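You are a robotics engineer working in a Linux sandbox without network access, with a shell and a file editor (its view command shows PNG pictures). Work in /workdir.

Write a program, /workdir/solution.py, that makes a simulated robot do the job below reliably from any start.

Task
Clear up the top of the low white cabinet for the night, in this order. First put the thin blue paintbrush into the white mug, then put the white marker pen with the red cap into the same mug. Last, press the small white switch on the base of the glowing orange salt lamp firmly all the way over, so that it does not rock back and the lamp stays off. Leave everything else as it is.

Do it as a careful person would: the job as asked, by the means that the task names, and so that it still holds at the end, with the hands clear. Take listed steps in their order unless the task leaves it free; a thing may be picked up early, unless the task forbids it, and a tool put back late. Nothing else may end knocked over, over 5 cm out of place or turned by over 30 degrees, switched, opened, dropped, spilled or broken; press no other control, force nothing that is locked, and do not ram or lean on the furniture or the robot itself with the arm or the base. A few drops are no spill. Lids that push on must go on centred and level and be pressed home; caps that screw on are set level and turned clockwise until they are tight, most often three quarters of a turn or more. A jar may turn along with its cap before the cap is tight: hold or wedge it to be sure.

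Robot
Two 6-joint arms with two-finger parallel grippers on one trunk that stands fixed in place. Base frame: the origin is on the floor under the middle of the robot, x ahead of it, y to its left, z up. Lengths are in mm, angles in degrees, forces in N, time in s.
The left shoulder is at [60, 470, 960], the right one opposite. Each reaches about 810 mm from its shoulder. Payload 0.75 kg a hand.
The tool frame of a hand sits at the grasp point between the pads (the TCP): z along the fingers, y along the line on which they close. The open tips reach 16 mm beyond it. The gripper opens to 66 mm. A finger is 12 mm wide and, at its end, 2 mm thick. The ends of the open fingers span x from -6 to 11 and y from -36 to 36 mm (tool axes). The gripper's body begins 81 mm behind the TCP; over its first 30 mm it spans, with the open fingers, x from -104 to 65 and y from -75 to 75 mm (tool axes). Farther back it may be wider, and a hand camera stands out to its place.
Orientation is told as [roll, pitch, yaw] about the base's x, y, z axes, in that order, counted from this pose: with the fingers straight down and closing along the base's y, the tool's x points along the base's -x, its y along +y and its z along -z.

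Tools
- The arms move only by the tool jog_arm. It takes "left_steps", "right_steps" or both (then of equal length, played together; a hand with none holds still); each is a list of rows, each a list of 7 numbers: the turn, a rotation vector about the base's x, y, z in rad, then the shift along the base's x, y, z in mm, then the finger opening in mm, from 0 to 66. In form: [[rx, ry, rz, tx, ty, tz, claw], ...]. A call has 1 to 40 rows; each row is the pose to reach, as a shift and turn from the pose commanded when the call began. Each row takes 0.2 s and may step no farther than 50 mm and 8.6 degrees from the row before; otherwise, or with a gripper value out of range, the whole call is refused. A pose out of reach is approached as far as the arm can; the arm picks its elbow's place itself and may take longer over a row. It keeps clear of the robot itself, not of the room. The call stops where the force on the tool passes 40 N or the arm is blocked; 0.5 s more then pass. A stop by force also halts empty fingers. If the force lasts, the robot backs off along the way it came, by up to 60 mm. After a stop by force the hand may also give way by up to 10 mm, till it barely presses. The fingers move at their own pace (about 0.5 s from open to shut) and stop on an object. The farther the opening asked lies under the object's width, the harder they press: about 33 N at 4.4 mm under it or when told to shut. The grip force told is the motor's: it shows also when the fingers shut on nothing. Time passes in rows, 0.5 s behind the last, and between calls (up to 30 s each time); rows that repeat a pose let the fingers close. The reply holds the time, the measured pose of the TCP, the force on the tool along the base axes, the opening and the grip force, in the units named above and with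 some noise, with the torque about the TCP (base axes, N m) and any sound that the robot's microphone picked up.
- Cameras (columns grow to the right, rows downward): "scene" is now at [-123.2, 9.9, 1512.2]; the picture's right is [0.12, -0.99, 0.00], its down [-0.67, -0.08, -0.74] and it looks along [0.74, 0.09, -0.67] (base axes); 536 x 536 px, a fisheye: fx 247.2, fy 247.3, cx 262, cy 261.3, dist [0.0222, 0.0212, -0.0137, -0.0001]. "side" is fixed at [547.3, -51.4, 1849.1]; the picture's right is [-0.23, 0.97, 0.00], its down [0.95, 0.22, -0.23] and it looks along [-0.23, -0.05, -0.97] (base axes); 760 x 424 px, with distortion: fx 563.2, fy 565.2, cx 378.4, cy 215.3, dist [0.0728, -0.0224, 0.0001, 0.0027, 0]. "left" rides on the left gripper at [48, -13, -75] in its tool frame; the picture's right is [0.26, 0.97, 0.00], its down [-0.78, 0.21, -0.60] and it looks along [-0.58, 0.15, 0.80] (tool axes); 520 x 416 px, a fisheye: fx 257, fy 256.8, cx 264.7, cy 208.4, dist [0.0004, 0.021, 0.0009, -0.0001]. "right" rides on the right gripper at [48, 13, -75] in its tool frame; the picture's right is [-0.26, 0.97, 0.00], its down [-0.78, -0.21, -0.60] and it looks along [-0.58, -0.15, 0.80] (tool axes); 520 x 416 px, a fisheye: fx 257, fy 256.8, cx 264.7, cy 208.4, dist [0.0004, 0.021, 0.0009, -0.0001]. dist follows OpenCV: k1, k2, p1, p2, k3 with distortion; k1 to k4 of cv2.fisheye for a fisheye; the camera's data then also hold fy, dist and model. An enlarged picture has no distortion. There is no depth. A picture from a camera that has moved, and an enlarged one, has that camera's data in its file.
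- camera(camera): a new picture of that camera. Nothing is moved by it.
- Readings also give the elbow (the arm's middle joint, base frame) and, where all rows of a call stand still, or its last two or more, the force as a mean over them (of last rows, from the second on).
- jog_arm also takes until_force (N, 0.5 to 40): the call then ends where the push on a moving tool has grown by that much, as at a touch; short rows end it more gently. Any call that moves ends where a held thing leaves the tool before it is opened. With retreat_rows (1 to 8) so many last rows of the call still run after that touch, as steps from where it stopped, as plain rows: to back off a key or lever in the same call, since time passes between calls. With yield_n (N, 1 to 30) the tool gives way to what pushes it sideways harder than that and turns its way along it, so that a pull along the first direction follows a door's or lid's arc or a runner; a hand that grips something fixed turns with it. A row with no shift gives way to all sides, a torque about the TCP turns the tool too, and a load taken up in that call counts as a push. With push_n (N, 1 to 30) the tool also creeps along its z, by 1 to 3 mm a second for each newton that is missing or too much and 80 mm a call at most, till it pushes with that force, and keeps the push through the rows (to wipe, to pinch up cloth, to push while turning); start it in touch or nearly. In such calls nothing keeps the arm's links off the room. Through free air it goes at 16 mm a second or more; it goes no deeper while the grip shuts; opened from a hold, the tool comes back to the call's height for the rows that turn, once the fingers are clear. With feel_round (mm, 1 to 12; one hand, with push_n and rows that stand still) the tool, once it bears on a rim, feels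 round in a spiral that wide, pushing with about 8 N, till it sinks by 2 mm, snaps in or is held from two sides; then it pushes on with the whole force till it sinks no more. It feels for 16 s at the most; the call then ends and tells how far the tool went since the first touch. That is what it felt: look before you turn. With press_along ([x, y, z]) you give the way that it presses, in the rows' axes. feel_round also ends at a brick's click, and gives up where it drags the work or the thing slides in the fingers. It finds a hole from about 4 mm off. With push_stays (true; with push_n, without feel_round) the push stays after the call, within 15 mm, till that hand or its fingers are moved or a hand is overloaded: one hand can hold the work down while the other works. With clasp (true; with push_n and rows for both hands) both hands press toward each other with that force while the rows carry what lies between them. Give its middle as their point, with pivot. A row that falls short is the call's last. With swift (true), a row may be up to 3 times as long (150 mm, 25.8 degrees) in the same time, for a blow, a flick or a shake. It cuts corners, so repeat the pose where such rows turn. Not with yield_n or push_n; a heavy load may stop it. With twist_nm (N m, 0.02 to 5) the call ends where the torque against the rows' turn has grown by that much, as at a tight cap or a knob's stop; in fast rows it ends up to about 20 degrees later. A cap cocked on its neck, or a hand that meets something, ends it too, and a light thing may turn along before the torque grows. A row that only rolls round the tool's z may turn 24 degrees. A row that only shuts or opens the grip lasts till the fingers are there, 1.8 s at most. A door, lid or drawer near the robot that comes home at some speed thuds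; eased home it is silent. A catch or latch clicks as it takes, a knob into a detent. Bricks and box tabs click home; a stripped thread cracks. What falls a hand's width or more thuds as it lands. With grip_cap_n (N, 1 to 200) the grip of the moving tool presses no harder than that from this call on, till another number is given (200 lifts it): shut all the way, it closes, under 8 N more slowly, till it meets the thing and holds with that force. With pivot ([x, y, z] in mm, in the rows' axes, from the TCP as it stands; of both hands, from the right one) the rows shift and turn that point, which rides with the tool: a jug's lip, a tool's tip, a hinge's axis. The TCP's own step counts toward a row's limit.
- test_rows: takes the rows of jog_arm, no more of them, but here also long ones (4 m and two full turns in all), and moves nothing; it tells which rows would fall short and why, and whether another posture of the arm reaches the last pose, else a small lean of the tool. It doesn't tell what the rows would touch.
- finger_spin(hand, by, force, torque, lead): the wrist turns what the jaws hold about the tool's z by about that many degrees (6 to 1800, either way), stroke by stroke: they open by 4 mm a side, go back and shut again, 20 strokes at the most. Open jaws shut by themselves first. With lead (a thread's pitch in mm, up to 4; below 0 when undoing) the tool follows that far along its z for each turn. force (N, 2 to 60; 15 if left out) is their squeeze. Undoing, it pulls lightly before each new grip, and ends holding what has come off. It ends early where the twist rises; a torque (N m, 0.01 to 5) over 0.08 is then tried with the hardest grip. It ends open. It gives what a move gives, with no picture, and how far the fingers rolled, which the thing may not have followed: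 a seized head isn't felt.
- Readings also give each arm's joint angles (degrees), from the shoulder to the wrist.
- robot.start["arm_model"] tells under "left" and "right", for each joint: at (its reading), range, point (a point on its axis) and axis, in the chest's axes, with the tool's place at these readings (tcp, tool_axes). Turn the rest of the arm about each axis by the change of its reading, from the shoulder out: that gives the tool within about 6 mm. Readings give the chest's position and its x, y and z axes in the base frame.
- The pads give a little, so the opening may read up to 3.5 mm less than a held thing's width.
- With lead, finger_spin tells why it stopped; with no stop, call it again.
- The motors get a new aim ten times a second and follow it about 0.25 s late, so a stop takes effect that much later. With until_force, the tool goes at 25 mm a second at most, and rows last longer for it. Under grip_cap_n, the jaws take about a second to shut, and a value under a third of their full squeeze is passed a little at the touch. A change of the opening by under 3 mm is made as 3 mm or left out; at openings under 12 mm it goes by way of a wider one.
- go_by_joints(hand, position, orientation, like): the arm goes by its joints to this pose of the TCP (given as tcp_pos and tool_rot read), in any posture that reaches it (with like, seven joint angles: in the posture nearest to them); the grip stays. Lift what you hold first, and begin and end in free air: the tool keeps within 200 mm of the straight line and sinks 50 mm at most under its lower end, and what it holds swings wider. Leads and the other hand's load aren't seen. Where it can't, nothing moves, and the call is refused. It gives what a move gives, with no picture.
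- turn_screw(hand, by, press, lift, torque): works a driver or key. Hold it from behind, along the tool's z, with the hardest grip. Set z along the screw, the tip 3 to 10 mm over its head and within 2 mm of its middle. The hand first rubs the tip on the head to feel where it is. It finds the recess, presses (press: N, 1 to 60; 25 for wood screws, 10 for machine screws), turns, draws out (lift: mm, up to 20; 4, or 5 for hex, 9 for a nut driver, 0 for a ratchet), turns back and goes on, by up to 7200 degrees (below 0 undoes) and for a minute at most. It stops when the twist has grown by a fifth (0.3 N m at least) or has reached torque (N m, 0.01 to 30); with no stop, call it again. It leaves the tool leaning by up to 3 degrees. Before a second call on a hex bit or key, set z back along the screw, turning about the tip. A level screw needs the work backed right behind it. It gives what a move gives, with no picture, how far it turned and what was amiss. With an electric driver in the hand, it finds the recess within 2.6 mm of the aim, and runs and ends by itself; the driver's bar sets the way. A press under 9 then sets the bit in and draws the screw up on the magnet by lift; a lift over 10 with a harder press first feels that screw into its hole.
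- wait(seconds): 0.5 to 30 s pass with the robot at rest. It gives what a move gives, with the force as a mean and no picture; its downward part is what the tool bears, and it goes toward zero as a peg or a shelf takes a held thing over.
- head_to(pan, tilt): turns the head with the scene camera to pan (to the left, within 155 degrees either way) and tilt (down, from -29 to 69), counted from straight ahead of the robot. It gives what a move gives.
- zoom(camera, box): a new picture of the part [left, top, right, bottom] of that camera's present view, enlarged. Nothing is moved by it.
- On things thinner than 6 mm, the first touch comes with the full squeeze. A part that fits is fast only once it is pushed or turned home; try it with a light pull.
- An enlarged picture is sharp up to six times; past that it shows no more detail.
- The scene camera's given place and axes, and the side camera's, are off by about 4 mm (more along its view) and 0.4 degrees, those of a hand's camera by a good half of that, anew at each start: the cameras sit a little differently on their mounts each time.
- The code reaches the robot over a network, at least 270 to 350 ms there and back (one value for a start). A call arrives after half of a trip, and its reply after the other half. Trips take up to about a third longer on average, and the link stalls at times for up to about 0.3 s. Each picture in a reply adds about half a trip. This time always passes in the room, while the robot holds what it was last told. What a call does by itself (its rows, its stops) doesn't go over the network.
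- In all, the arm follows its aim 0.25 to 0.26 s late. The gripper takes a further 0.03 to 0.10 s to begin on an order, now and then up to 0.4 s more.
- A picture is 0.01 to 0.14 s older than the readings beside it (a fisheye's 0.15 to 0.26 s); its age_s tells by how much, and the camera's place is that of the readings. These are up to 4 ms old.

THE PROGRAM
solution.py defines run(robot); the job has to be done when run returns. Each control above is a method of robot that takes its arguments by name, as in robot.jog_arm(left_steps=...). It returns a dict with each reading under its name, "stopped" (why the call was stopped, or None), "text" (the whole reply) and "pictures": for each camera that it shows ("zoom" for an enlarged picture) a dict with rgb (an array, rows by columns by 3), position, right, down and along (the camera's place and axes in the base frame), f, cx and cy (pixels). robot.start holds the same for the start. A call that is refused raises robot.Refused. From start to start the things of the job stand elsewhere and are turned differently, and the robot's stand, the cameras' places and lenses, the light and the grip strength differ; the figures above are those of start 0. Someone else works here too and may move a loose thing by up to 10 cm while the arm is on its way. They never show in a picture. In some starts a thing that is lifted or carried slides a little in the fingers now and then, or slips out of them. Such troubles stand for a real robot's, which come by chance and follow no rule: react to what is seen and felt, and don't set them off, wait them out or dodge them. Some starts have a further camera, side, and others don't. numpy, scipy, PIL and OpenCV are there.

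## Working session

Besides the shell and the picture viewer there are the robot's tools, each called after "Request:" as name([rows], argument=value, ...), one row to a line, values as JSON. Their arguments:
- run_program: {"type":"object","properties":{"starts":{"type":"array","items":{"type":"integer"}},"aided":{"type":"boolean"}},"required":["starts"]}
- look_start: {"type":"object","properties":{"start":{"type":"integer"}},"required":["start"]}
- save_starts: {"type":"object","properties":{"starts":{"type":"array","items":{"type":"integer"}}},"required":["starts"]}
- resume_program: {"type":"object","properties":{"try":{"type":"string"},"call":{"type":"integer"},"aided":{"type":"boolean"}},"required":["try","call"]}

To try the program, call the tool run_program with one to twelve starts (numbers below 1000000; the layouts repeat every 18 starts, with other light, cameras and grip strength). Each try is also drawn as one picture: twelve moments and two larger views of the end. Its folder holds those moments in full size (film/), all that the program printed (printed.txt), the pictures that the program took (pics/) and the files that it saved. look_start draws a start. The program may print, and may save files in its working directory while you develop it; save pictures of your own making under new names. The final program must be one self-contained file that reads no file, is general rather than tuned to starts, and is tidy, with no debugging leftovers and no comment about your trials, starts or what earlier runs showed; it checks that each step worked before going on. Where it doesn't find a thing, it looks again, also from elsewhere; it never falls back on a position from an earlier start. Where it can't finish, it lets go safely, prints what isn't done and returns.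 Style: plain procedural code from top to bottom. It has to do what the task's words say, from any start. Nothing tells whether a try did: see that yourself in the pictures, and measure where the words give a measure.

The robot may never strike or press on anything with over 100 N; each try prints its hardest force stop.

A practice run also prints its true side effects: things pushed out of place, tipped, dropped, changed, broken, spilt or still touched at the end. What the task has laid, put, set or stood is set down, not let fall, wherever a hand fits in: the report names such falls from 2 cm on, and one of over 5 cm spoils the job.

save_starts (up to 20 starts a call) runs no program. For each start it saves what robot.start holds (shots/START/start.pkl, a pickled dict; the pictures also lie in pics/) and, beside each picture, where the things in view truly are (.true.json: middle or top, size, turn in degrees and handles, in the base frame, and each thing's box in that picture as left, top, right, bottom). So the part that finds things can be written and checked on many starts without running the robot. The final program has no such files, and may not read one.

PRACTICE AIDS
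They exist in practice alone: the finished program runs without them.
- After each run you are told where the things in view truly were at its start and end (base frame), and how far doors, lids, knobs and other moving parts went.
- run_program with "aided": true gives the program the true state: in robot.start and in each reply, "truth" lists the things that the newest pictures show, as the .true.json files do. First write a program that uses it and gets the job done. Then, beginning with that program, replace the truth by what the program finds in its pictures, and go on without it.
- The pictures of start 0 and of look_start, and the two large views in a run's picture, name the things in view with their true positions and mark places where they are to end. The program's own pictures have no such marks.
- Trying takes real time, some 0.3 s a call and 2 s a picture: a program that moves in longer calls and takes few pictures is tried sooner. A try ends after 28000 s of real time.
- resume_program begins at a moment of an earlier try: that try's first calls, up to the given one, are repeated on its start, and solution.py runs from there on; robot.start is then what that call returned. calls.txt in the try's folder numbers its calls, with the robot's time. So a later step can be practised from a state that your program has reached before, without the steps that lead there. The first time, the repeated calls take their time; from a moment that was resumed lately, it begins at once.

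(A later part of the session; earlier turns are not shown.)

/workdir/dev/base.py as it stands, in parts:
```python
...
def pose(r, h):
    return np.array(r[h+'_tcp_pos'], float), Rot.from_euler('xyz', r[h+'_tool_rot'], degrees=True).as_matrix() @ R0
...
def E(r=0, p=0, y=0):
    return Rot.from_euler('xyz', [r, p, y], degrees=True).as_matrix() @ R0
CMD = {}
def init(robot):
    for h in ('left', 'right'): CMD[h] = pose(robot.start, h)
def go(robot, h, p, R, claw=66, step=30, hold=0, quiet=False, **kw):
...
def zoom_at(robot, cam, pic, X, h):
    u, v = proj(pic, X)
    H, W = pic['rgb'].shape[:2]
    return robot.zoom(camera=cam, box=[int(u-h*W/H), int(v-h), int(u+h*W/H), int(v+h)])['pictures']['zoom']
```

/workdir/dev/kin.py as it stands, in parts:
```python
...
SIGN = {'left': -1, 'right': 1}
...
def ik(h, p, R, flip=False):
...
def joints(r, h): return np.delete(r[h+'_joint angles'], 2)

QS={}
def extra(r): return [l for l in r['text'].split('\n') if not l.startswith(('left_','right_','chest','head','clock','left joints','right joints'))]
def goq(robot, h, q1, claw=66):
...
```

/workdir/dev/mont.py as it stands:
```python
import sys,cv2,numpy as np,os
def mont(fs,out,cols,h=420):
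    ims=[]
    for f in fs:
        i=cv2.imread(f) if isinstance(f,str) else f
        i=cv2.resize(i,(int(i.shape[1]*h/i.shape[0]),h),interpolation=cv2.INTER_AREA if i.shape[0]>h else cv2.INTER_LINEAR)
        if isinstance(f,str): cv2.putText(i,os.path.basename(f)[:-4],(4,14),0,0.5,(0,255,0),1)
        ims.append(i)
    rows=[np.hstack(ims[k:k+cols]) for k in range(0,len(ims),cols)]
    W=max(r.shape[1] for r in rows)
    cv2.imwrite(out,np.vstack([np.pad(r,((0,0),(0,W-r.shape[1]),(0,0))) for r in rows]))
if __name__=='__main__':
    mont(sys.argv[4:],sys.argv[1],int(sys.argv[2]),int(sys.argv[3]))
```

View /workdir/v/a.png

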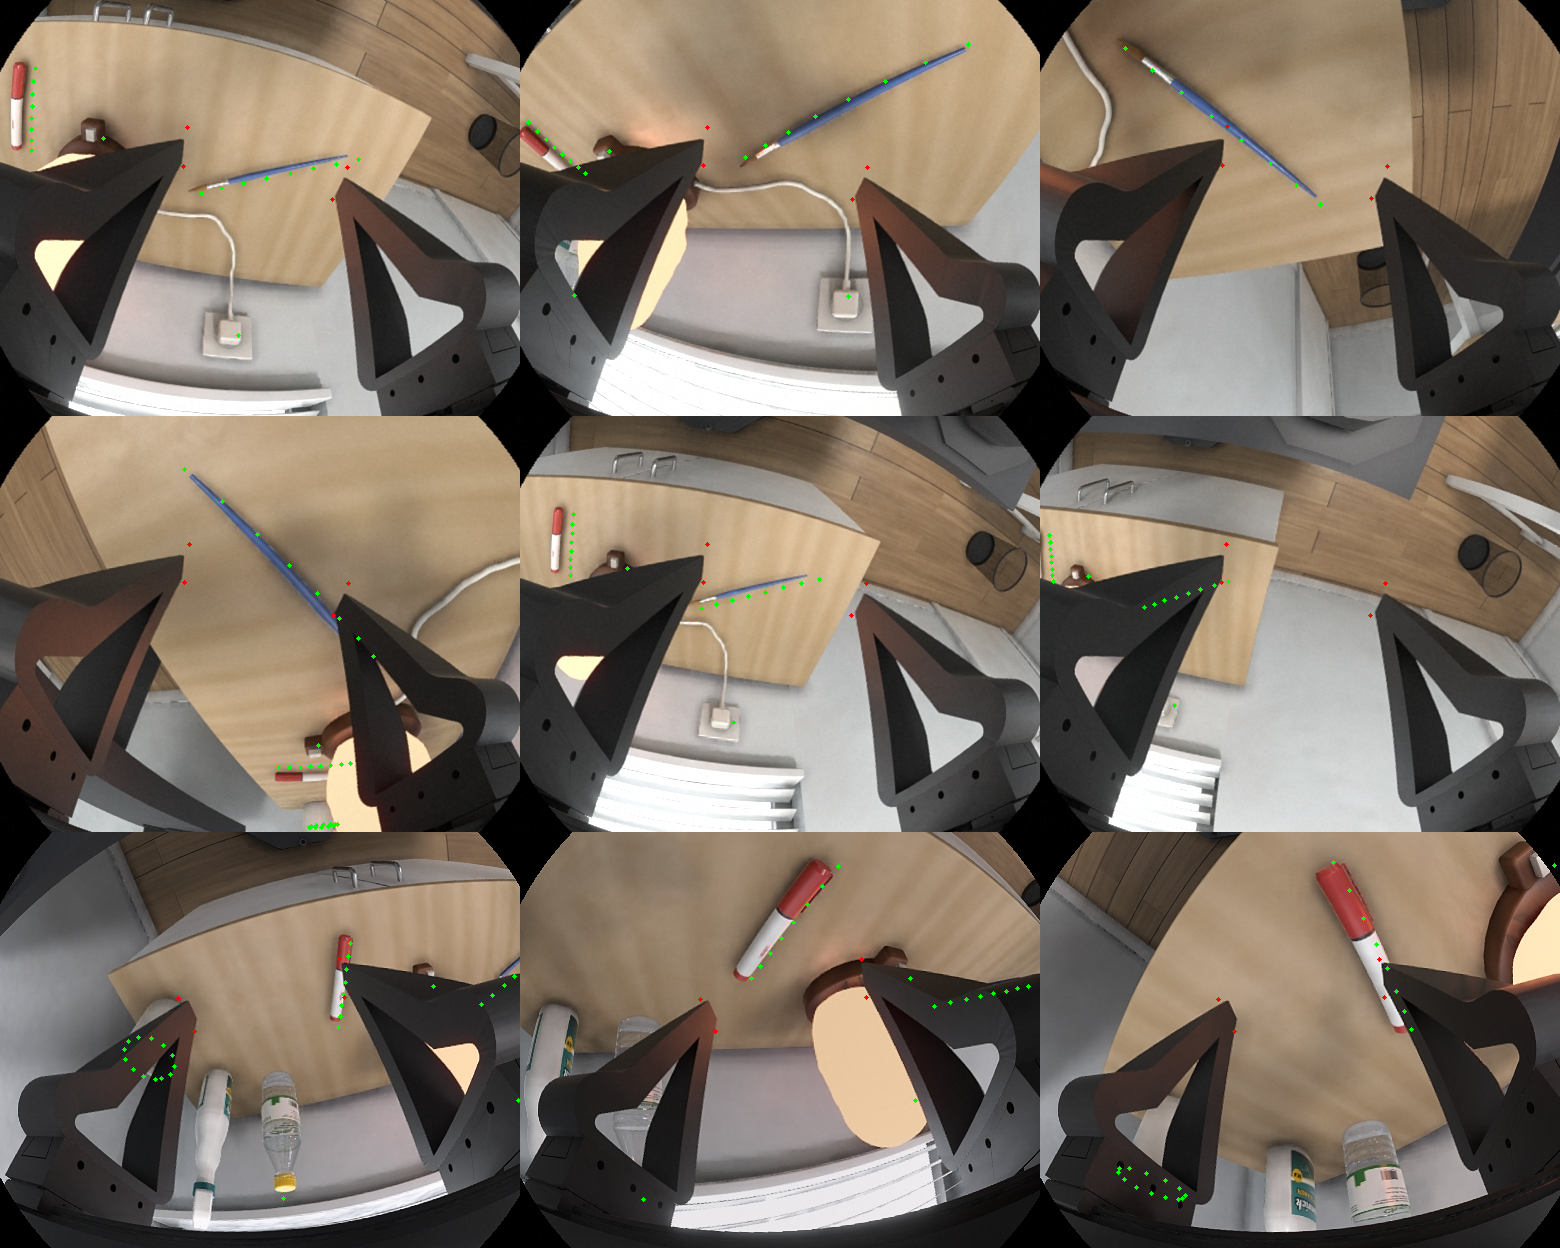

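View /workdir/v/b.png

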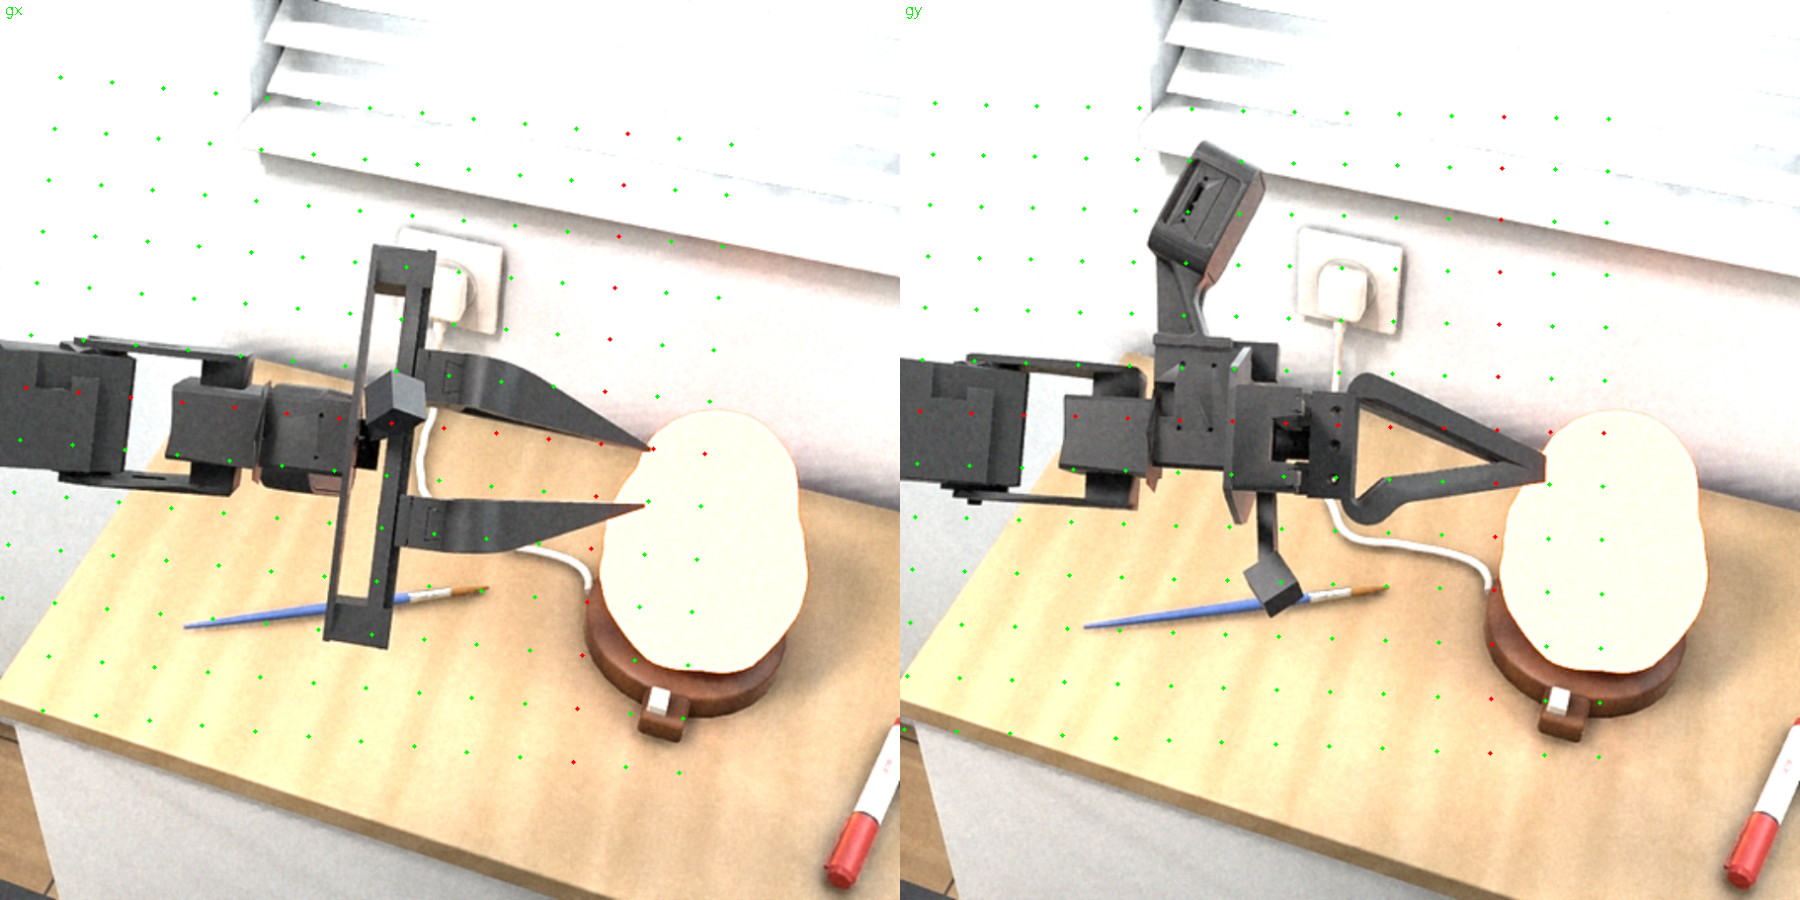

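```bash
cd /workdir
cat > dev/e3.py <<'EOF'
def run(robot):
    init(robot)
    for h in SIGN: goq(robot, h, ik(h, np.array([220, -450*SIGN[h], 1090.]), E()))
    T = {t['name']: t for t in robot.start['truth']}
    sw = np.array(T['lamp switch']['centre']); ax = np.array(T['lamp switch']['axis'])
    robot.head_to(pan=float(np.degrees(np.arctan2(sw[1], sw[0]+130))), tilt=48)
    r = robot.camera(camera='scene'); sc = r['pictures']['scene']
    T.update({t['name']: t for t in r['truth']})
    fw = np.array([ax[1], -ax[0], 0])
    pics = [sc]
    for y in (-300, 0, 300):
        pics.append(zoom_at(robot, 'scene', sc, sw + (y-25)*ax + 70*fw + [0,0,20], 62))
    pics.append(zoom_at(robot, 'scene', sc, sw, 40))
    pickle.dump((T, pics), open('log.pkl', 'wb'))
EOF
sed -i "s/^        print('test', .*//" dev/kin.py
(cat dev/base.py dev/kin.py; echo "def show(*a): pass"; echo "import builtins"; echo "print = lambda *a: None"; cat dev/e3.py) > solution.py
```

```text
(no output)
```

Request:
run_program(starts=[0,1,2,3,4,5,6,7,8], aided=true)

```text
start 0: the program ran to its end; ended at 17 s after 8 calls; force stops 0; side effects: none; picture: runs/006_start0/film.png
truly, at the start (base frame, mm): art brush middle [488.0, 260.0, 745.0], turned -61.0 degrees; mug middle [460.0, -401.0, 787.0], turned -22.0 degrees; marker pen middle [454.0, -117.0, 749.0], turned 166.0 degrees; lamp switch middle [470.0, 25.0, 764.0], slid to 5.0 (shut -5.0, open 5.0); salt lamp middle [539.0, 20.0, 840.0], turned 90.0 degrees; salt lamp cord middle [643.0, 209.0, 755.0]; lid middle [640.0, -260.0, 950.0], turned 90.0 degrees; salt lamp plug middle [738.0, 260.0, 860.0], turned -90.0 degrees
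truly, at the end (base frame, mm): art brush middle [488.0, 260.0, 745.0], turned -61.0 degrees; mug middle [460.0, -401.0, 787.0], turned -22.0 degrees; marker pen middle [454.0, -117.0, 749.0], turned 166.0 degrees; lamp switch middle [470.0, 25.0, 764.0], slid to 5.0 (shut -5.0, open 5.0)
truly, parts that move: lamp switch slides from -5 (shut) to 5 (open) mm: 5 at the start, 5 to 5 on the way, 5 at the end

start 1: the program ran to its end; ended at 18 s after 8 calls; force stops 0; side effects: none; picture: runs/006_start1/film.png
truly, at the start (base frame, mm): art brush middle [468.0, 324.0, 745.0], turned -105.0 degrees; mug middle [593.0, -187.0, 787.0], turned 147.0 degrees; marker pen middle [524.0, -43.0, 749.0], turned 99.0 degrees; lamp switch middle [570.0, 25.0, 764.0], slid to 5.0 (shut -5.0, open 5.0); salt lamp middle [639.0, 20.0, 840.0], turned 90.0 degrees; lid middle [740.0, -260.0, 950.0], turned 90.0 degrees
truly, at the end (base frame, mm): art brush middle [468.0, 324.0, 745.0], turned -105.0 degrees; mug middle [593.0, -187.0, 787.0], turned 147.0 degrees; marker pen middle [524.0, -43.0, 749.0], turned 99.0 degrees; lamp switch middle [570.0, 25.0, 764.0], slid to 5.0 (shut -5.0, open 5.0)
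truly, parts that move: lamp switch slides from -5 (shut) to 5 (open) mm: 5 at the start, 5 to 5 on the way, 5 at the end

start 2: the program ran to its end; ended at 17 s after 8 calls; force stops 0; side effects: none; picture: runs/006_start2/film.png
truly, at the start (base frame, mm): art brush middle [611.0, 215.0, 745.0], turned 83.0 degrees; mug middle [597.0, -214.0, 787.0], turned 74.0 degrees; marker pen middle [514.0, -98.0, 749.0], turned -10.0 degrees; lamp switch middle [570.0, 25.0, 764.0], slid to 5.0 (shut -5.0, open 5.0); lid middle [740.0, -260.0, 950.0], turned 90.0 degrees; salt lamp middle [639.0, 20.0, 840.0], turned 90.0 degrees; water bottle middle [740.0, -260.0, 846.0], turned 90.0 degrees; spray bottle middle [720.0, -380.0, 875.0], turned 150.0 degrees; spray bottle trigger middle [752.0, -398.0, 965.0], turned to -0.0 degrees (shut 0.0, open 20.0)
truly, at the end (base frame, mm): art brush middle [611.0, 215.0, 745.0], turned 83.0 degrees; mug middle [597.0, -214.0, 787.0], turned 74.0 degrees; marker pen middle [514.0, -98.0, 749.0], turned -10.0 degrees; lamp switch middle [570.0, 25.0, 764.0], slid to 5.0 (shut -5.0, open 5.0)
truly, parts that move: lamp switch slides from -5 (shut) to 5 (open) mm: 5 at the start, 5 to 5 on the way, 5 at the end; spray bottle trigger turns from 0 (shut) to 20 (open) degrees: -0 at the start, -0 to -0 on the way, -0 at the end

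start 3: the program ran to its end; ended at 17 s after 8 calls; force stops 0; side effects: none; picture: runs/006_start3/film.png
truly, at the start (base frame, mm): art brush middle [324.0, 152.0, 745.0], turned 97.0 degrees; mug middle [344.0, -378.0, 787.0], turned -156.0 degrees; marker pen middle [381.0, -214.0, 749.0], turned 17.0 degrees; lamp switch middle [420.0, -25.0, 764.0], slid to 5.0 (shut -5.0, open 5.0); salt lamp middle [489.0, -30.0, 840.0], turned 90.0 degrees; lid middle [590.0, -310.0, 950.0], turned 90.0 degrees; spray bottle middle [570.0, -430.0, 875.0], turned 150.0 degrees; water bottle middle [590.0, -310.0, 846.0], turned 90.0 degrees; salt lamp cord middle [593.0, 159.0, 755.0]; salt lamp plug middle [688.0, 210.0, 860.0], turned -90.0 degrees
truly, at the end (base frame, mm): art brush middle [324.0, 152.0, 745.0], turned 97.0 degrees; mug middle [344.0, -378.0, 787.0], turned -156.0 degrees; marker pen middle [381.0, -214.0, 749.0], turned 17.0 degrees; lamp switch middle [420.0, -25.0, 764.0], slid to 5.0 (shut -5.0, open 5.0); spray bottle trigger middle [602.0, -448.0, 965.0], turned to -0.0 degrees (shut 0.0, open 20.0); lid middle [590.0, -310.0, 950.0], turned 90.0 degrees; spray bottle middle [570.0, -430.0, 875.0], turned 150.0 degrees
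truly, parts that move: lamp switch slides from -5 (shut) to 5 (open) mm: 5 at the start, 5 to 5 on the way, 5 at the end; spray bottle trigger turns from 0 (shut) to 20 (open) degrees: -0 at the start, -0 to -0 on the way, -0 at the end

start 4: the program ran to its end; ended at 17 s after 8 calls; force stops 0; side effects: none; picture: runs/006_start4/film.png
truly, at the start (base frame, mm): art brush middle [484.0, 288.0, 745.0], turned 14.0 degrees; mug middle [434.0, -326.0, 787.0], turned -20.0 degrees; marker pen middle [475.0, -98.0, 749.0], turned 176.0 degrees; lamp switch middle [520.0, 25.0, 764.0], slid to 5.0 (shut -5.0, open 5.0); salt lamp middle [589.0, 20.0, 840.0], turned 90.0 degrees; lid middle [690.0, -260.0, 950.0], turned 90.0 degrees; water bottle middle [690.0, -260.0, 846.0], turned 90.0 degrees
truly, at the end (base frame, mm): art brush middle [484.0, 288.0, 745.0], turned 14.0 degrees; mug middle [434.0, -326.0, 787.0], turned -20.0 degrees; marker pen middle [475.0, -98.0, 749.0], turned 176.0 degrees; lamp switch middle [520.0, 25.0, 764.0], slid to 5.0 (shut -5.0, open 5.0)
truly, parts that move: lamp switch slides from -5 (shut) to 5 (open) mm: 5 at the start, 5 to 5 on the way, 5 at the end

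start 5: the program ran to its end; ended at 16 s after 8 calls; force stops 0; side effects: none; picture: runs/006_start5/film.png
truly, at the start (base frame, mm): art brush middle [513.0, 300.0, 745.0], turned -93.0 degrees; mug middle [552.0, -398.0, 787.0], turned 129.0 degrees; marker pen middle [522.0, -222.0, 749.0], turned 108.0 degrees; lamp switch middle [570.0, 25.0, 764.0], slid to 5.0 (shut -5.0, open 5.0); salt lamp middle [638.0, 20.0, 840.0], turned 90.0 degrees; lid middle [740.0, -260.0, 950.0], turned 90.0 degrees
truly, at the end (base frame, mm): art brush middle [513.0, 300.0, 745.0], turned -93.0 degrees; mug middle [552.0, -398.0, 787.0], turned 129.0 degrees; marker pen middle [522.0, -222.0, 749.0], turned 108.0 degrees; lamp switch middle [570.0, 25.0, 764.0], slid to 5.0 (shut -5.0, open 5.0)
truly, parts that move: lamp switch slides from -5 (shut) to 5 (open) mm: 5 at the start, 5 to 5 on the way, 5 at the end

start 6: the program ran to its end; ended at 18 s after 8 calls; force stops 0; side effects: none; picture: runs/006_start6/film.png
truly, at the start (base frame, mm): art brush middle [396.0, 272.0, 745.0], turned 71.0 degrees; mug middle [341.0, -430.0, 787.0], turned -159.0 degrees; marker pen middle [396.0, -188.0, 749.0], turned -145.0 degrees; lamp switch middle [420.0, -25.0, 764.0], slid to 5.0 (shut -5.0, open 5.0); salt lamp middle [489.0, -30.0, 840.0], turned 90.0 degrees; lid middle [590.0, -310.0, 950.0], turned 90.0 degrees; water bottle middle [590.0, -310.0, 846.0], turned 90.0 degrees
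truly, at the end (base frame, mm): art brush middle [396.0, 272.0, 745.0], turned 71.0 degrees; mug middle [341.0, -430.0, 787.0], turned -159.0 degrees; marker pen middle [396.0, -188.0, 749.0], turned -145.0 degrees; lamp switch middle [420.0, -25.0, 764.0], slid to 5.0 (shut -5.0, open 5.0); spray bottle trigger middle [602.0, -448.0, 965.0], turned to -0.0 degrees (shut 0.0, open 20.0); lid middle [590.0, -310.0, 950.0], turned 90.0 degrees; spray bottle middle [570.0, -430.0, 875.0], turned 150.0 degrees
truly, parts that move: lamp switch slides from -5 (shut) to 5 (open) mm: 5 at the start, 5 to 5 on the way, 5 at the end; spray bottle trigger turns from 0 (shut) to 20 (open) degrees: -0 at the start, -0 to -0 on the way, -0 at the end

start 7: the program ran to its end; ended at 18 s after 8 calls; force stops 0; side effects: none; picture: runs/006_start7/film.png
truly, at the start (base frame, mm): art brush middle [417.0, 309.0, 745.0], turned -119.0 degrees; mug middle [434.0, -384.0, 787.0], turned -70.0 degrees; marker pen middle [428.0, -182.0, 749.0], turned -47.0 degrees; lamp switch middle [470.0, 25.0, 764.0], slid to 5.0 (shut -5.0, open 5.0); salt lamp middle [539.0, 20.0, 840.0], turned 90.0 degrees; lid middle [640.0, -260.0, 950.0], turned 90.0 degrees; water bottle middle [640.0, -260.0, 846.0], turned 90.0 degrees; salt lamp cord middle [643.0, 209.0, 755.0]; spray bottle trigger middle [652.0, -398.0, 965.0], turned to -0.0 degrees (shut 0.0, open 20.0); spray bottle middle [620.0, -380.0, 875.0], turned 150.0 degrees
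truly, at the end (base frame, mm): art brush middle [417.0, 309.0, 745.0], turned -119.0 degrees; mug middle [434.0, -384.0, 787.0], turned -70.0 degrees; marker pen middle [428.0, -182.0, 749.0], turned -47.0 degrees; lamp switch middle [470.0, 25.0, 764.0], slid to 5.0 (shut -5.0, open 5.0)
truly, parts that move: lamp switch slides from -5 (shut) to 5 (open) mm: 5 at the start, 5 to 5 on the way, 5 at the end; spray bottle trigger turns from 0 (shut) to 20 (open) degrees: -0 at the start, -0 to -0 on the way, -0 at the end

start 8: the program ran to its end; ended at 17 s after 8 calls; force stops 0; side effects: none; picture: runs/006_start8/film.png
truly, at the start (base frame, mm): art brush middle [545.0, 277.0, 745.0], turned -48.0 degrees; mug middle [609.0, -141.0, 787.0], turned 142.0 degrees; marker pen middle [476.0, -165.0, 749.0], turned 75.0 degrees; lamp switch middle [570.0, 25.0, 764.0], slid to 5.0 (shut -5.0, open 5.0); salt lamp middle [639.0, 20.0, 840.0], turned 90.0 degrees; lid middle [740.0, -260.0, 950.0], turned 90.0 degrees
truly, at the end (base frame, mm): art brush middle [545.0, 277.0, 745.0], turned -48.0 degrees; mug middle [609.0, -141.0, 787.0], turned 142.0 degrees; marker pen middle [476.0, -165.0, 749.0], turned 75.0 degrees; lamp switch middle [570.0, 25.0, 764.0], slid to 5.0 (shut -5.0, open 5.0)
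truly, parts that move: lamp switch slides from -5 (shut) to 5 (open) mm: 5 at the start, 5 to 5 on the way, 5 at the end
```

Request:
run_program(starts=[9,10,11,12,13,14,15,16,17], aided=true)

```text
start 9: the program ran to its end; ended at 17 s after 8 calls; force stops 0; side effects: none; picture: runs/007_start9/film.png
truly, at the start (base frame, mm): art brush middle [272.0, 185.0, 745.0], turned -28.0 degrees; mug middle [732.0, -167.0, 787.0], turned 106.0 degrees; marker pen middle [561.0, -1.0, 749.0], turned 39.0 degrees; lamp switch middle [456.0, 138.0, 764.0], slid to 5.0 (shut -5.0, open 5.0); salt lamp middle [508.0, 183.0, 840.0], turned 135.0 degrees; salt lamp cord middle [449.0, 390.0, 755.0]; salt lamp plug middle [479.0, 494.0, 860.0], turned -45.0 degrees
truly, at the end (base frame, mm): art brush middle [272.0, 185.0, 745.0], turned -28.0 degrees; mug middle [732.0, -167.0, 787.0], turned 106.0 degrees; marker pen middle [561.0, -1.0, 749.0], turned 39.0 degrees; lamp switch middle [456.0, 138.0, 764.0], slid to 5.0 (shut -5.0, open 5.0); salt lamp plug middle [479.0, 494.0, 860.0], turned -45.0 degrees; salt lamp cord middle [449.0, 390.0, 755.0]
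truly, parts that move: lamp switch slides from -5 (shut) to 5 (open) mm: 5 at the start, 5 to 5 on the way, 5 at the end

start 10: the program ran to its end; ended at 17 s after 8 calls; force stops 0; side effects: none; picture: runs/007_start10/film.png
truly, at the start (base frame, mm): art brush middle [372.0, 278.0, 745.0], turned 145.0 degrees; mug middle [450.0, -219.0, 787.0], turned 37.0 degrees; marker pen middle [340.0, -141.0, 749.0], turned 91.0 degrees; lamp switch middle [420.0, -25.0, 764.0], slid to 5.0 (shut -5.0, open 5.0); salt lamp middle [489.0, -30.0, 840.0], turned 90.0 degrees; lid middle [590.0, -310.0, 950.0], turned 90.0 degrees; water bottle middle [590.0, -310.0, 846.0], turned 90.0 degrees; salt lamp cord middle [593.0, 159.0, 755.0]; salt lamp plug middle [688.0, 210.0, 860.0], turned -90.0 degrees; spray bottle trigger middle [602.0, -448.0, 965.0], turned to -0.0 degrees (shut 0.0, open 20.0); spray bottle middle [570.0, -430.0, 875.0], turned 150.0 degrees
truly, at the end (base frame, mm): art brush middle [372.0, 278.0, 745.0], turned 145.0 degrees; mug middle [450.0, -219.0, 787.0], turned 37.0 degrees; marker pen middle [340.0, -141.0, 749.0], turned 91.0 degrees; lamp switch middle [420.0, -25.0, 764.0], slid to 5.0 (shut -5.0, open 5.0); spray bottle trigger middle [602.0, -448.0, 965.0], turned to -0.0 degrees (shut 0.0, open 20.0); lid middle [590.0, -310.0, 950.0], turned 90.0 degrees; spray bottle middle [570.0, -430.0, 875.0], turned 150.0 degrees
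truly, parts that move: lamp switch slides from -5 (shut) to 5 (open) mm: 5 at the start, 5 to 5 on the way, 5 at the end; spray bottle trigger turns from 0 (shut) to 20 (open) degrees: -0 at the start, -0 to -0 on the way, -0 at the end

start 11: the program ran to its end; ended at 17 s after 8 calls; force stops 0; side effects: none; picture: runs/007_start11/film.png
truly, at the start (base frame, mm): art brush middle [517.0, 309.0, 745.0], turned 146.0 degrees; mug middle [513.0, -391.0, 787.0], turned 171.0 degrees; marker pen middle [484.0, -130.0, 749.0], turned -106.0 degrees; lamp switch middle [570.0, 25.0, 764.0], slid to 5.0 (shut -5.0, open 5.0); salt lamp middle [638.0, 20.0, 840.0], turned 90.0 degrees; lid middle [740.0, -260.0, 950.0], turned 90.0 degrees
truly, at the end (base frame, mm): art brush middle [517.0, 309.0, 745.0], turned 146.0 degrees; mug middle [513.0, -391.0, 787.0], turned 171.0 degrees; marker pen middle [484.0, -130.0, 749.0], turned -106.0 degrees; lamp switch middle [570.0, 25.0, 764.0], slid to 5.0 (shut -5.0, open 5.0)
truly, parts that move: lamp switch slides from -5 (shut) to 5 (open) mm: 5 at the start, 5 to 5 on the way, 5 at the end

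start 12: the program ran to its end; ended at 17 s after 8 calls; force stops 0; side effects: none; picture: runs/007_start12/film.png
truly, at the start (base frame, mm): art brush middle [383.0, 161.0, 745.0], turned 155.0 degrees; mug middle [384.0, -314.0, 787.0], turned -70.0 degrees; marker pen middle [404.0, -161.0, 749.0], turned -11.0 degrees; lamp switch middle [420.0, -25.0, 764.0], slid to 5.0 (shut -5.0, open 5.0); salt lamp middle [489.0, -30.0, 840.0], turned 90.0 degrees; lid middle [590.0, -310.0, 950.0], turned 90.0 degrees; water bottle middle [590.0, -310.0, 846.0], turned 90.0 degrees; spray bottle middle [570.0, -430.0, 875.0], turned 150.0 degrees; salt lamp cord middle [593.0, 159.0, 755.0]; salt lamp plug middle [688.0, 210.0, 860.0], turned -90.0 degrees
truly, at the end (base frame, mm): art brush middle [383.0, 161.0, 745.0], turned 155.0 degrees; mug middle [384.0, -314.0, 787.0], turned -70.0 degrees; marker pen middle [404.0, -161.0, 749.0], turned -11.0 degrees; lamp switch middle [420.0, -25.0, 764.0], slid to 5.0 (shut -5.0, open 5.0); spray bottle trigger middle [602.0, -448.0, 965.0], turned to -0.0 degrees (shut 0.0, open 20.0); lid middle [590.0, -310.0, 950.0], turned 90.0 degrees; spray bottle middle [570.0, -430.0, 875.0], turned 150.0 degrees
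truly, parts that move: lamp switch slides from -5 (shut) to 5 (open) mm: 5 at the start, 5 to 5 on the way, 5 at the end; spray bottle trigger turns from 0 (shut) to 20 (open) degrees: -0 at the start, -0 to -0 on the way, -0 at the end

start 13: the program ran to its end; ended at 17 s after 8 calls; force stops 0; side effects: none; picture: runs/007_start13/film.png
truly, at the start (base frame, mm): art brush middle [486.0, -13.0, 745.0], turned -133.0 degrees; mug middle [521.0, -590.0, 787.0], turned 1.0 degrees; marker pen middle [542.0, -466.0, 749.0], turned 50.0 degrees; lamp switch middle [520.0, -225.0, 764.0], slid to 5.0 (shut -5.0, open 5.0); salt lamp middle [589.0, -230.0, 840.0], turned 90.0 degrees
truly, at the end (base frame, mm): art brush middle [486.0, -13.0, 745.0], turned -133.0 degrees; mug middle [521.0, -590.0, 787.0], turned 1.0 degrees; marker pen middle [542.0, -466.0, 749.0], turned 50.0 degrees; lamp switch middle [520.0, -225.0, 764.0], slid to 5.0 (shut -5.0, open 5.0)
truly, parts that move: lamp switch slides from -5 (shut) to 5 (open) mm: 5 at the start, 5 to 5 on the way, 5 at the end

start 14: the program ran to its end; ended at 18 s after 8 calls; force stops 0; side effects: none; picture: runs/007_start14/film.png
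truly, at the start (base frame, mm): art brush middle [430.0, 298.0, 745.0], turned 14.0 degrees; mug middle [464.0, -328.0, 787.0], turned 0.0 degrees; marker pen middle [453.0, -121.0, 749.0], turned -173.0 degrees; lamp switch middle [470.0, 25.0, 764.0], slid to 5.0 (shut -5.0, open 5.0); salt lamp middle [538.0, 20.0, 840.0], turned 90.0 degrees; lid middle [640.0, -260.0, 950.0], turned 90.0 degrees
truly, at the end (base frame, mm): art brush middle [430.0, 298.0, 745.0], turned 14.0 degrees; mug middle [464.0, -328.0, 787.0], turned 0.0 degrees; marker pen middle [453.0, -121.0, 749.0], turned -173.0 degrees; lamp switch middle [470.0, 25.0, 764.0], slid to 5.0 (shut -5.0, open 5.0)
truly, parts that move: lamp switch slides from -5 (shut) to 5 (open) mm: 5 at the start, 5 to 5 on the way, 5 at the end

start 15: the program ran to its end; ended at 17 s after 8 calls; force stops 0; side effects: none; picture: runs/007_start15/film.png
truly, at the start (base frame, mm): art brush middle [450.0, 109.0, 745.0], turned -82.0 degrees; mug middle [574.0, -247.0, 787.0], turned 138.0 degrees; marker pen middle [408.0, -165.0, 749.0], turned 86.0 degrees; lamp switch middle [520.0, -25.0, 764.0], slid to 5.0 (shut -5.0, open 5.0); lid middle [690.0, -310.0, 950.0], turned 90.0 degrees; water bottle middle [690.0, -310.0, 846.0], turned 90.0 degrees; spray bottle middle [670.0, -430.0, 875.0], turned 150.0 degrees; salt lamp middle [589.0, -30.0, 840.0], turned 90.0 degrees
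truly, at the end (base frame, mm): art brush middle [450.0, 109.0, 745.0], turned -82.0 degrees; mug middle [574.0, -247.0, 787.0], turned 138.0 degrees; marker pen middle [408.0, -165.0, 749.0], turned 86.0 degrees; lamp switch middle [520.0, -25.0, 764.0], slid to 5.0 (shut -5.0, open 5.0)
truly, parts that move: lamp switch slides from -5 (shut) to 5 (open) mm: 5 at the start, 5 to 5 on the way, 5 at the end

start 16: the program ran to its end; ended at 18 s after 8 calls; force stops 0; side effects: none; picture: runs/007_start16/film.png
truly, at the start (base frame, mm): art brush middle [541.0, 268.0, 745.0], turned -82.0 degrees; mug middle [494.0, -386.0, 787.0], turned 85.0 degrees; marker pen middle [579.0, -163.0, 749.0], turned -179.0 degrees; lamp switch middle [570.0, -25.0, 764.0], slid to 5.0 (shut -5.0, open 5.0); salt lamp middle [639.0, -30.0, 840.0], turned 90.0 degrees
truly, at the end (base frame, mm): art brush middle [541.0, 268.0, 745.0], turned -82.0 degrees; mug middle [494.0, -386.0, 787.0], turned 85.0 degrees; marker pen middle [579.0, -163.0, 749.0], turned -179.0 degrees; lamp switch middle [570.0, -25.0, 764.0], slid to 5.0 (shut -5.0, open 5.0)
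truly, parts that move: lamp switch slides from -5 (shut) to 5 (open) mm: 5 at the start, 5 to 5 on the way, 5 at the end

start 17: the program ran to its end; ended at 16 s after 8 calls; force stops 0; side effects: none; picture: runs/007_start17/film.png
truly, at the start (base frame, mm): art brush middle [420.0, 53.0, 745.0], turned 96.0 degrees; mug middle [457.0, -366.0, 787.0], turned 51.0 degrees; marker pen middle [521.0, -176.0, 749.0], turned -12.0 degrees; lamp switch middle [470.0, 25.0, 764.0], slid to 5.0 (shut -5.0, open 5.0); salt lamp middle [538.0, 20.0, 840.0], turned 90.0 degrees; lid middle [640.0, -260.0, 950.0], turned 90.0 degrees; spray bottle trigger middle [652.0, -398.0, 965.0], turned to -0.0 degrees (shut 0.0, open 20.0); spray bottle middle [620.0, -380.0, 875.0], turned 150.0 degrees; water bottle middle [640.0, -260.0, 846.0], turned 90.0 degrees; salt lamp cord middle [643.0, 209.0, 755.0]
truly, at the end (base frame, mm): art brush middle [420.0, 53.0, 745.0], turned 96.0 degrees; mug middle [457.0, -366.0, 787.0], turned 51.0 degrees; marker pen middle [521.0, -176.0, 749.0], turned -12.0 degrees; lamp switch middle [470.0, 25.0, 764.0], slid to 5.0 (shut -5.0, open 5.0)
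truly, parts that move: lamp switch slides from -5 (shut) to 5 (open) mm: 5 at the start, 5 to 5 on the way, 5 at the end; spray bottle trigger turns from 0 (shut) to 20 (open) degrees: -0 at the start, -0 to -0 on the way, -0 at the end
```

```bash
cd /workdir; mkdir -p data; for s in $(seq 0 17); do cp runs/00[67]_start$s/log.pkl data/survey$s.pkl; done
cat > dev/v1.py <<'EOF'
exec(open('dev/base.py').read())
import sys; sys.path.insert(0,'dev')
from mont import mont
def project(pic, X):
    d = (X - pic['position']) @ np.column_stack([pic['right'], pic['down'], pic['along']])
    x, y, z = d[..., 0], d[..., 1], d[..., 2]
    if pic.get('model') == 'fisheye':
        r = np.hypot(x, y)+1e-9; th = np.arctan2(r, z); k = pic['dist']
        s = th * (1 + k[0]*th**2 + k[1]*th**4 + k[2]*th**6 + k[3]*th**8)/r
    else: s = 1/np.maximum(z, 1e-3)
    return np.stack([pic['cx'] + pic['f']*s*x, pic['cy'] + pic.get('fy', pic['f'])*s*y], -1)
ims=[]
for s in range(18):
    T,pics=pickle.load(open(f'data/survey{s}.pkl','rb'))
    sw=np.array(T['lamp switch']['centre']); ax=np.array(T['lamp switch']['axis']); ax/=np.linalg.norm(ax); fw=np.array([ax[1],-ax[0],0])
    o=sw-25*ax+80*fw; o[2]=740
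    a,b=np.meshgrid(np.arange(330,-271,-1.),np.arange(520,-521,-1.),indexing='ij')
    X=o+a[...,None]*fw+b[...,None]*ax
    im=np.zeros(X.shape,np.uint8)
    for p in pics[:4]:
        uv=project(p,X).astype(np.float32); H,W=p['rgb'].shape[:2]
        ok=(uv[...,0]>0)&(uv[...,0]<W-1)&(uv[...,1]>0)&(uv[...,1]<H-1)
        im[ok]=cv2.remap(p['rgb'],uv[...,0],uv[...,1],cv2.INTER_LINEAR)[ok]
    im=cv2.cvtColor(im,cv2.COLOR_RGB2BGR)
    cv2.rectangle(im,(70,330-180),(970,330+200),(0,255,0),1)
    ims.append(im)
mont([ims[i] for i in (0,1,2,3,5,6,9,10,13,15,16,17)],'v/a.png',3,350)
EOF
python3 dev/v1.py
```

```text
(no output)
```

View /workdir/v/a.png

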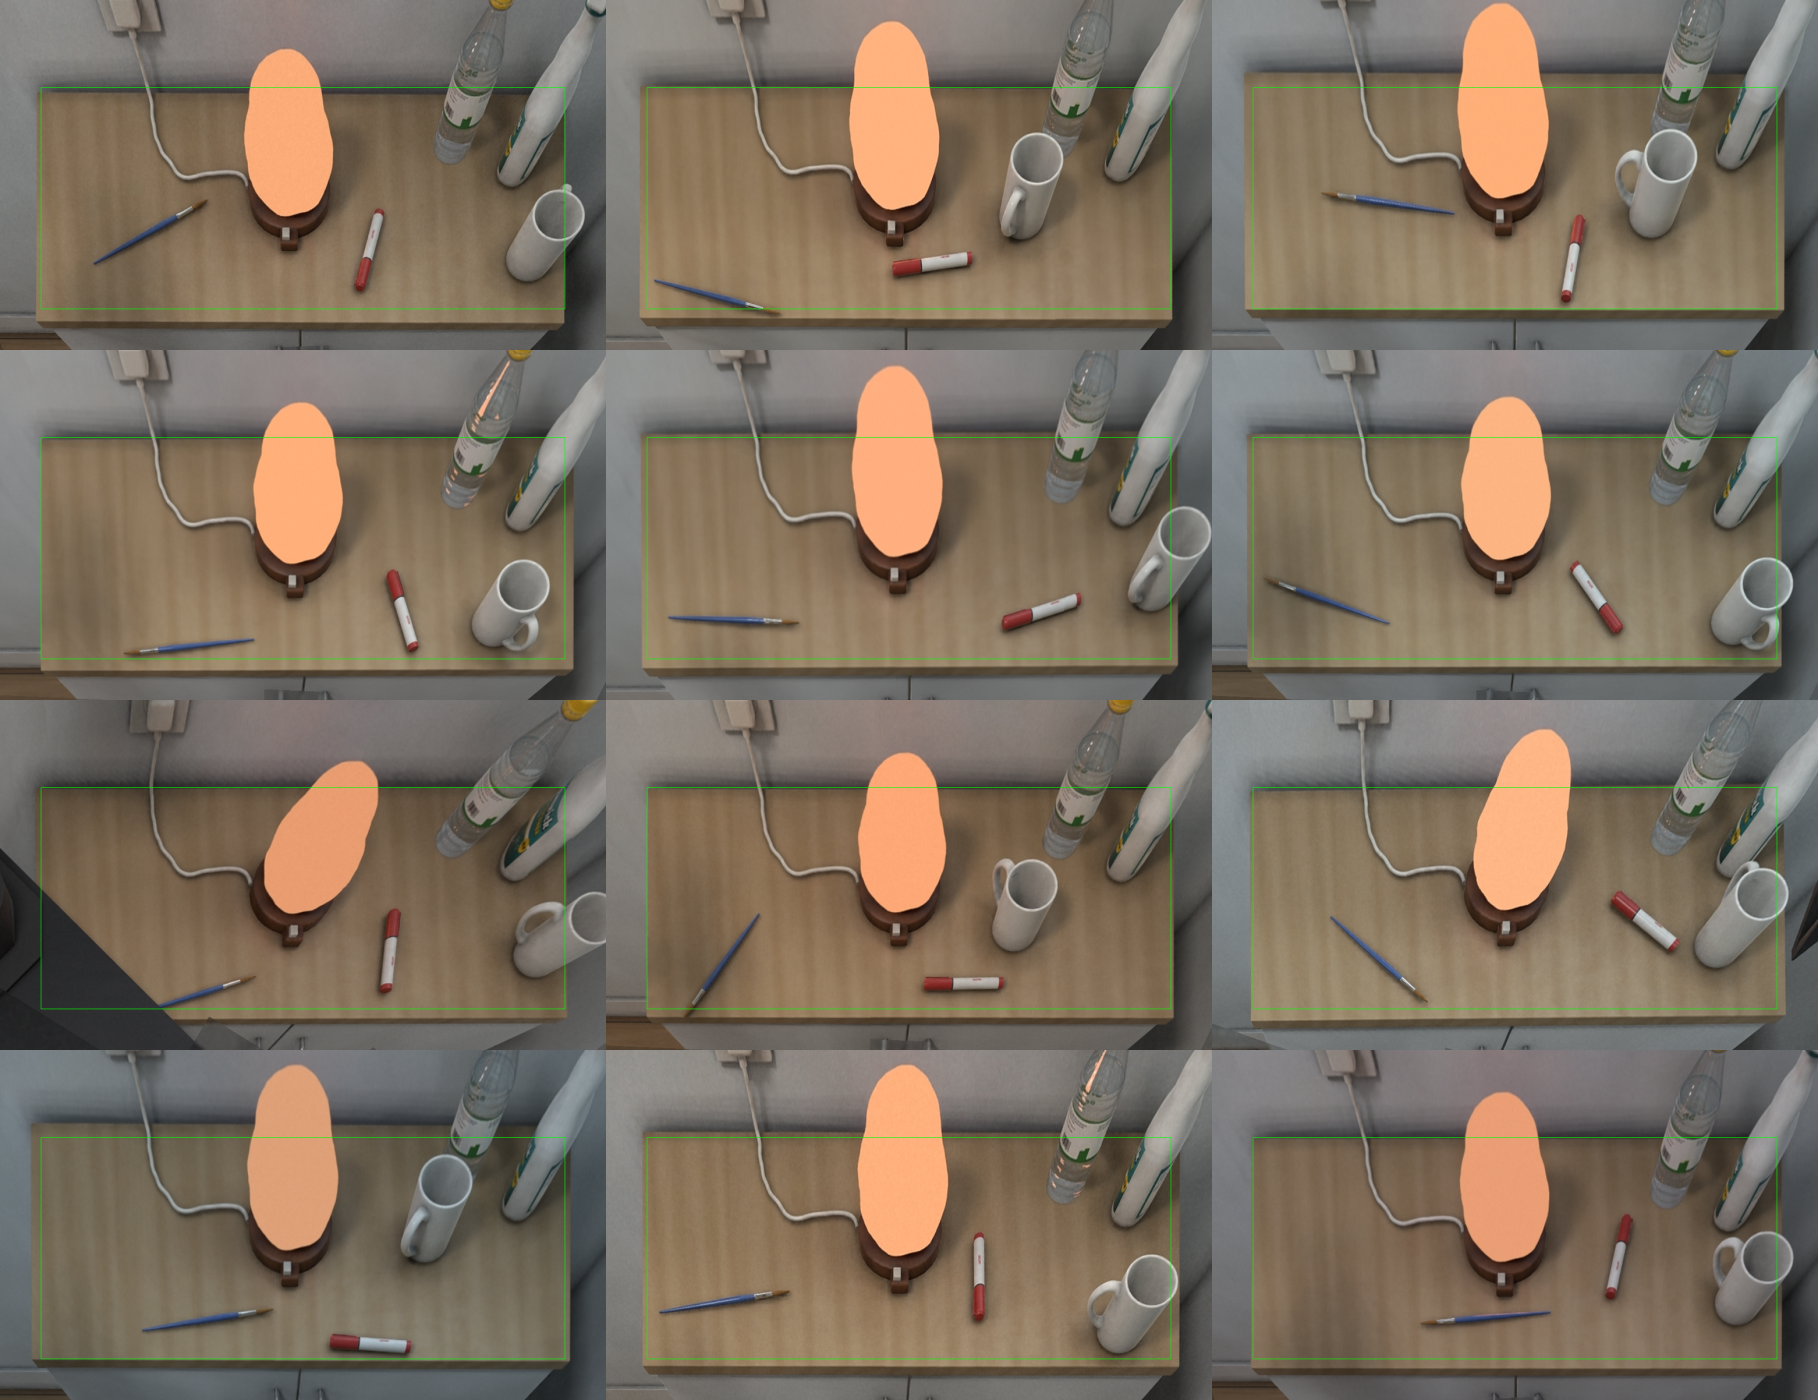

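```bash
cd /workdir
cat > dev/e4.py <<'EOF'
OUT=[]
def print(*a): OUT.append(' '.join(str(x) for x in a))
def settle(robot,h,p,R,claw,n=3,tag=''):
    r=robot.wait(seconds=0.5)
    for i in range(n):
        pm,Rm=pose(r,h); pc,Rc=CMD[h]
        r=go(robot,h,pc+p-pm,R@Rm.T@Rc,claw=claw,quiet=True)
    print(tag,'settled',pose(r,h)[0]-p)
    QS[h]=ik(h,*CMD[h])
    return r
def run(robot):
    try: main(robot)
    finally: open('out.txt','w').write('\n'.join(OUT))
def main(robot):
    init(robot)
    T = {t['name']: t for t in robot.start['truth']}
    sw = np.array(T['lamp switch']['centre'])
    robot.head_to(pan=0, tilt=48)
    sc = robot.camera(camera='scene')['pictures']['scene']
    for h in ('right','left'):
        for p,R in (([400,-250*SIGN[h],900],E(0,-10,20*SIGN[h])),([520,-150*SIGN[h],950],E(0,-45,30*SIGN[h]))) if h=='left' else (([380,-200,950],E(0,-10,20)),):
            q=ik(h,np.array(p,float),R); goq(robot,h,q)
            for d in ([1,1,1,1,1,1],[-1,-1,-1,-1,-1,-1],[1,-1,1,-1,1,-1],[-1,1,-1,1,-1,1]):
                q=q+4*np.array(d); r=goq(robot,h,q); print('LAG',h,d,q-joints(r,h))
        if h=='right': goq(robot, h, ik(h, np.array([220, -450*SIGN[h], 1090.]), E()))
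    h='left'; R=E(0,-40,0)
    tip=sw+[-3,0,-3]; p=tip-R@[6,0,16]
    goq(robot,h,ik(h,p+[-20,0,60],R),claw=24)
    go(robot,h,p+[0,0,22],R,claw=24,step=10)
    settle(robot,h,p+[0,0,20],R,24)
    pic=robot.camera(camera=h)['pictures'][h]
    zoom_at(robot,h,pic,sw+[0,0,8],70); zoom_at(robot,'scene',sc,sw,30)
    r=go(robot,h,CMD[h][0]+[0,0,-40],CMD[h][1],claw=24,step=3,until_force=3)
    zoom_at(robot,h,pic,sw+[0,0,15],70)
    CMD[h]=pose(r,h); p0,R0_=CMD[h]
    print('touch',p0-p)
    for d in range(3,31,3):
        r=go(robot,h,p0+[0,-d,0],R0_,claw=24)
        c=robot.camera(camera='side') if d%6==0 else None
        if c: print([(t['name'],t['centre'],t.get('now')) for t in c['truth'] if 'lamp' in t['name']][:2], extra(r))
    zoom_at(robot,h,pic,sw+[0,0,15],70)
    go(robot,h,p0+[-20,-5,80],R0_,claw=24)
    zoom_at(robot,'scene',sc,sw+[60,0,60],45)
    QS[h]=ik(h,*CMD[h])
    b=T['art brush']; a=-np.array([np.cos(np.radians(b['yaw'])),np.sin(np.radians(b['yaw'])),0])
    g=np.array(b['centre'])-35*a
    ph=np.radians(60); z=np.cos(ph)*a+np.sin(ph)*np.array([0,0,-1]); x=-(np.sin(ph)*a+np.cos(ph)*np.array([0,0,1]))
    R=np.column_stack([x,np.cross(z,x),z]); p=g-12*z
    goq(robot,h,ik(h,p+[0,0,120],R),claw=40)
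    go(robot,h,p+[0,0,40],R,claw=40,step=10)
    settle(robot,h,p+[0,0,35],R,40)
    robot.camera(camera=h)
    r=go(robot,h,CMD[h][0]+[0,0,-60],CMD[h][1],claw=40,step=3,until_force=4)
    CMD[h]=pose(r,h); print('touch',CMD[h][0]-p)
    robot.camera(camera=h)
    r=go(robot,h,*CMD[h],claw=0)
    r=go(robot,h,CMD[h][0]+[0,0,120],CMD[h][1],claw=0)
    robot.camera(camera=h)
    c=robot.camera(camera='side'); print([t for t in c['truth'] if 'brush' in t['name']])
    zoom_at(robot,'side',c['pictures']['side'],CMD[h][0],80)
EOF
cat dev/base.py dev/kin.py dev/e4.py > solution.py
```

```text
(no output)
```

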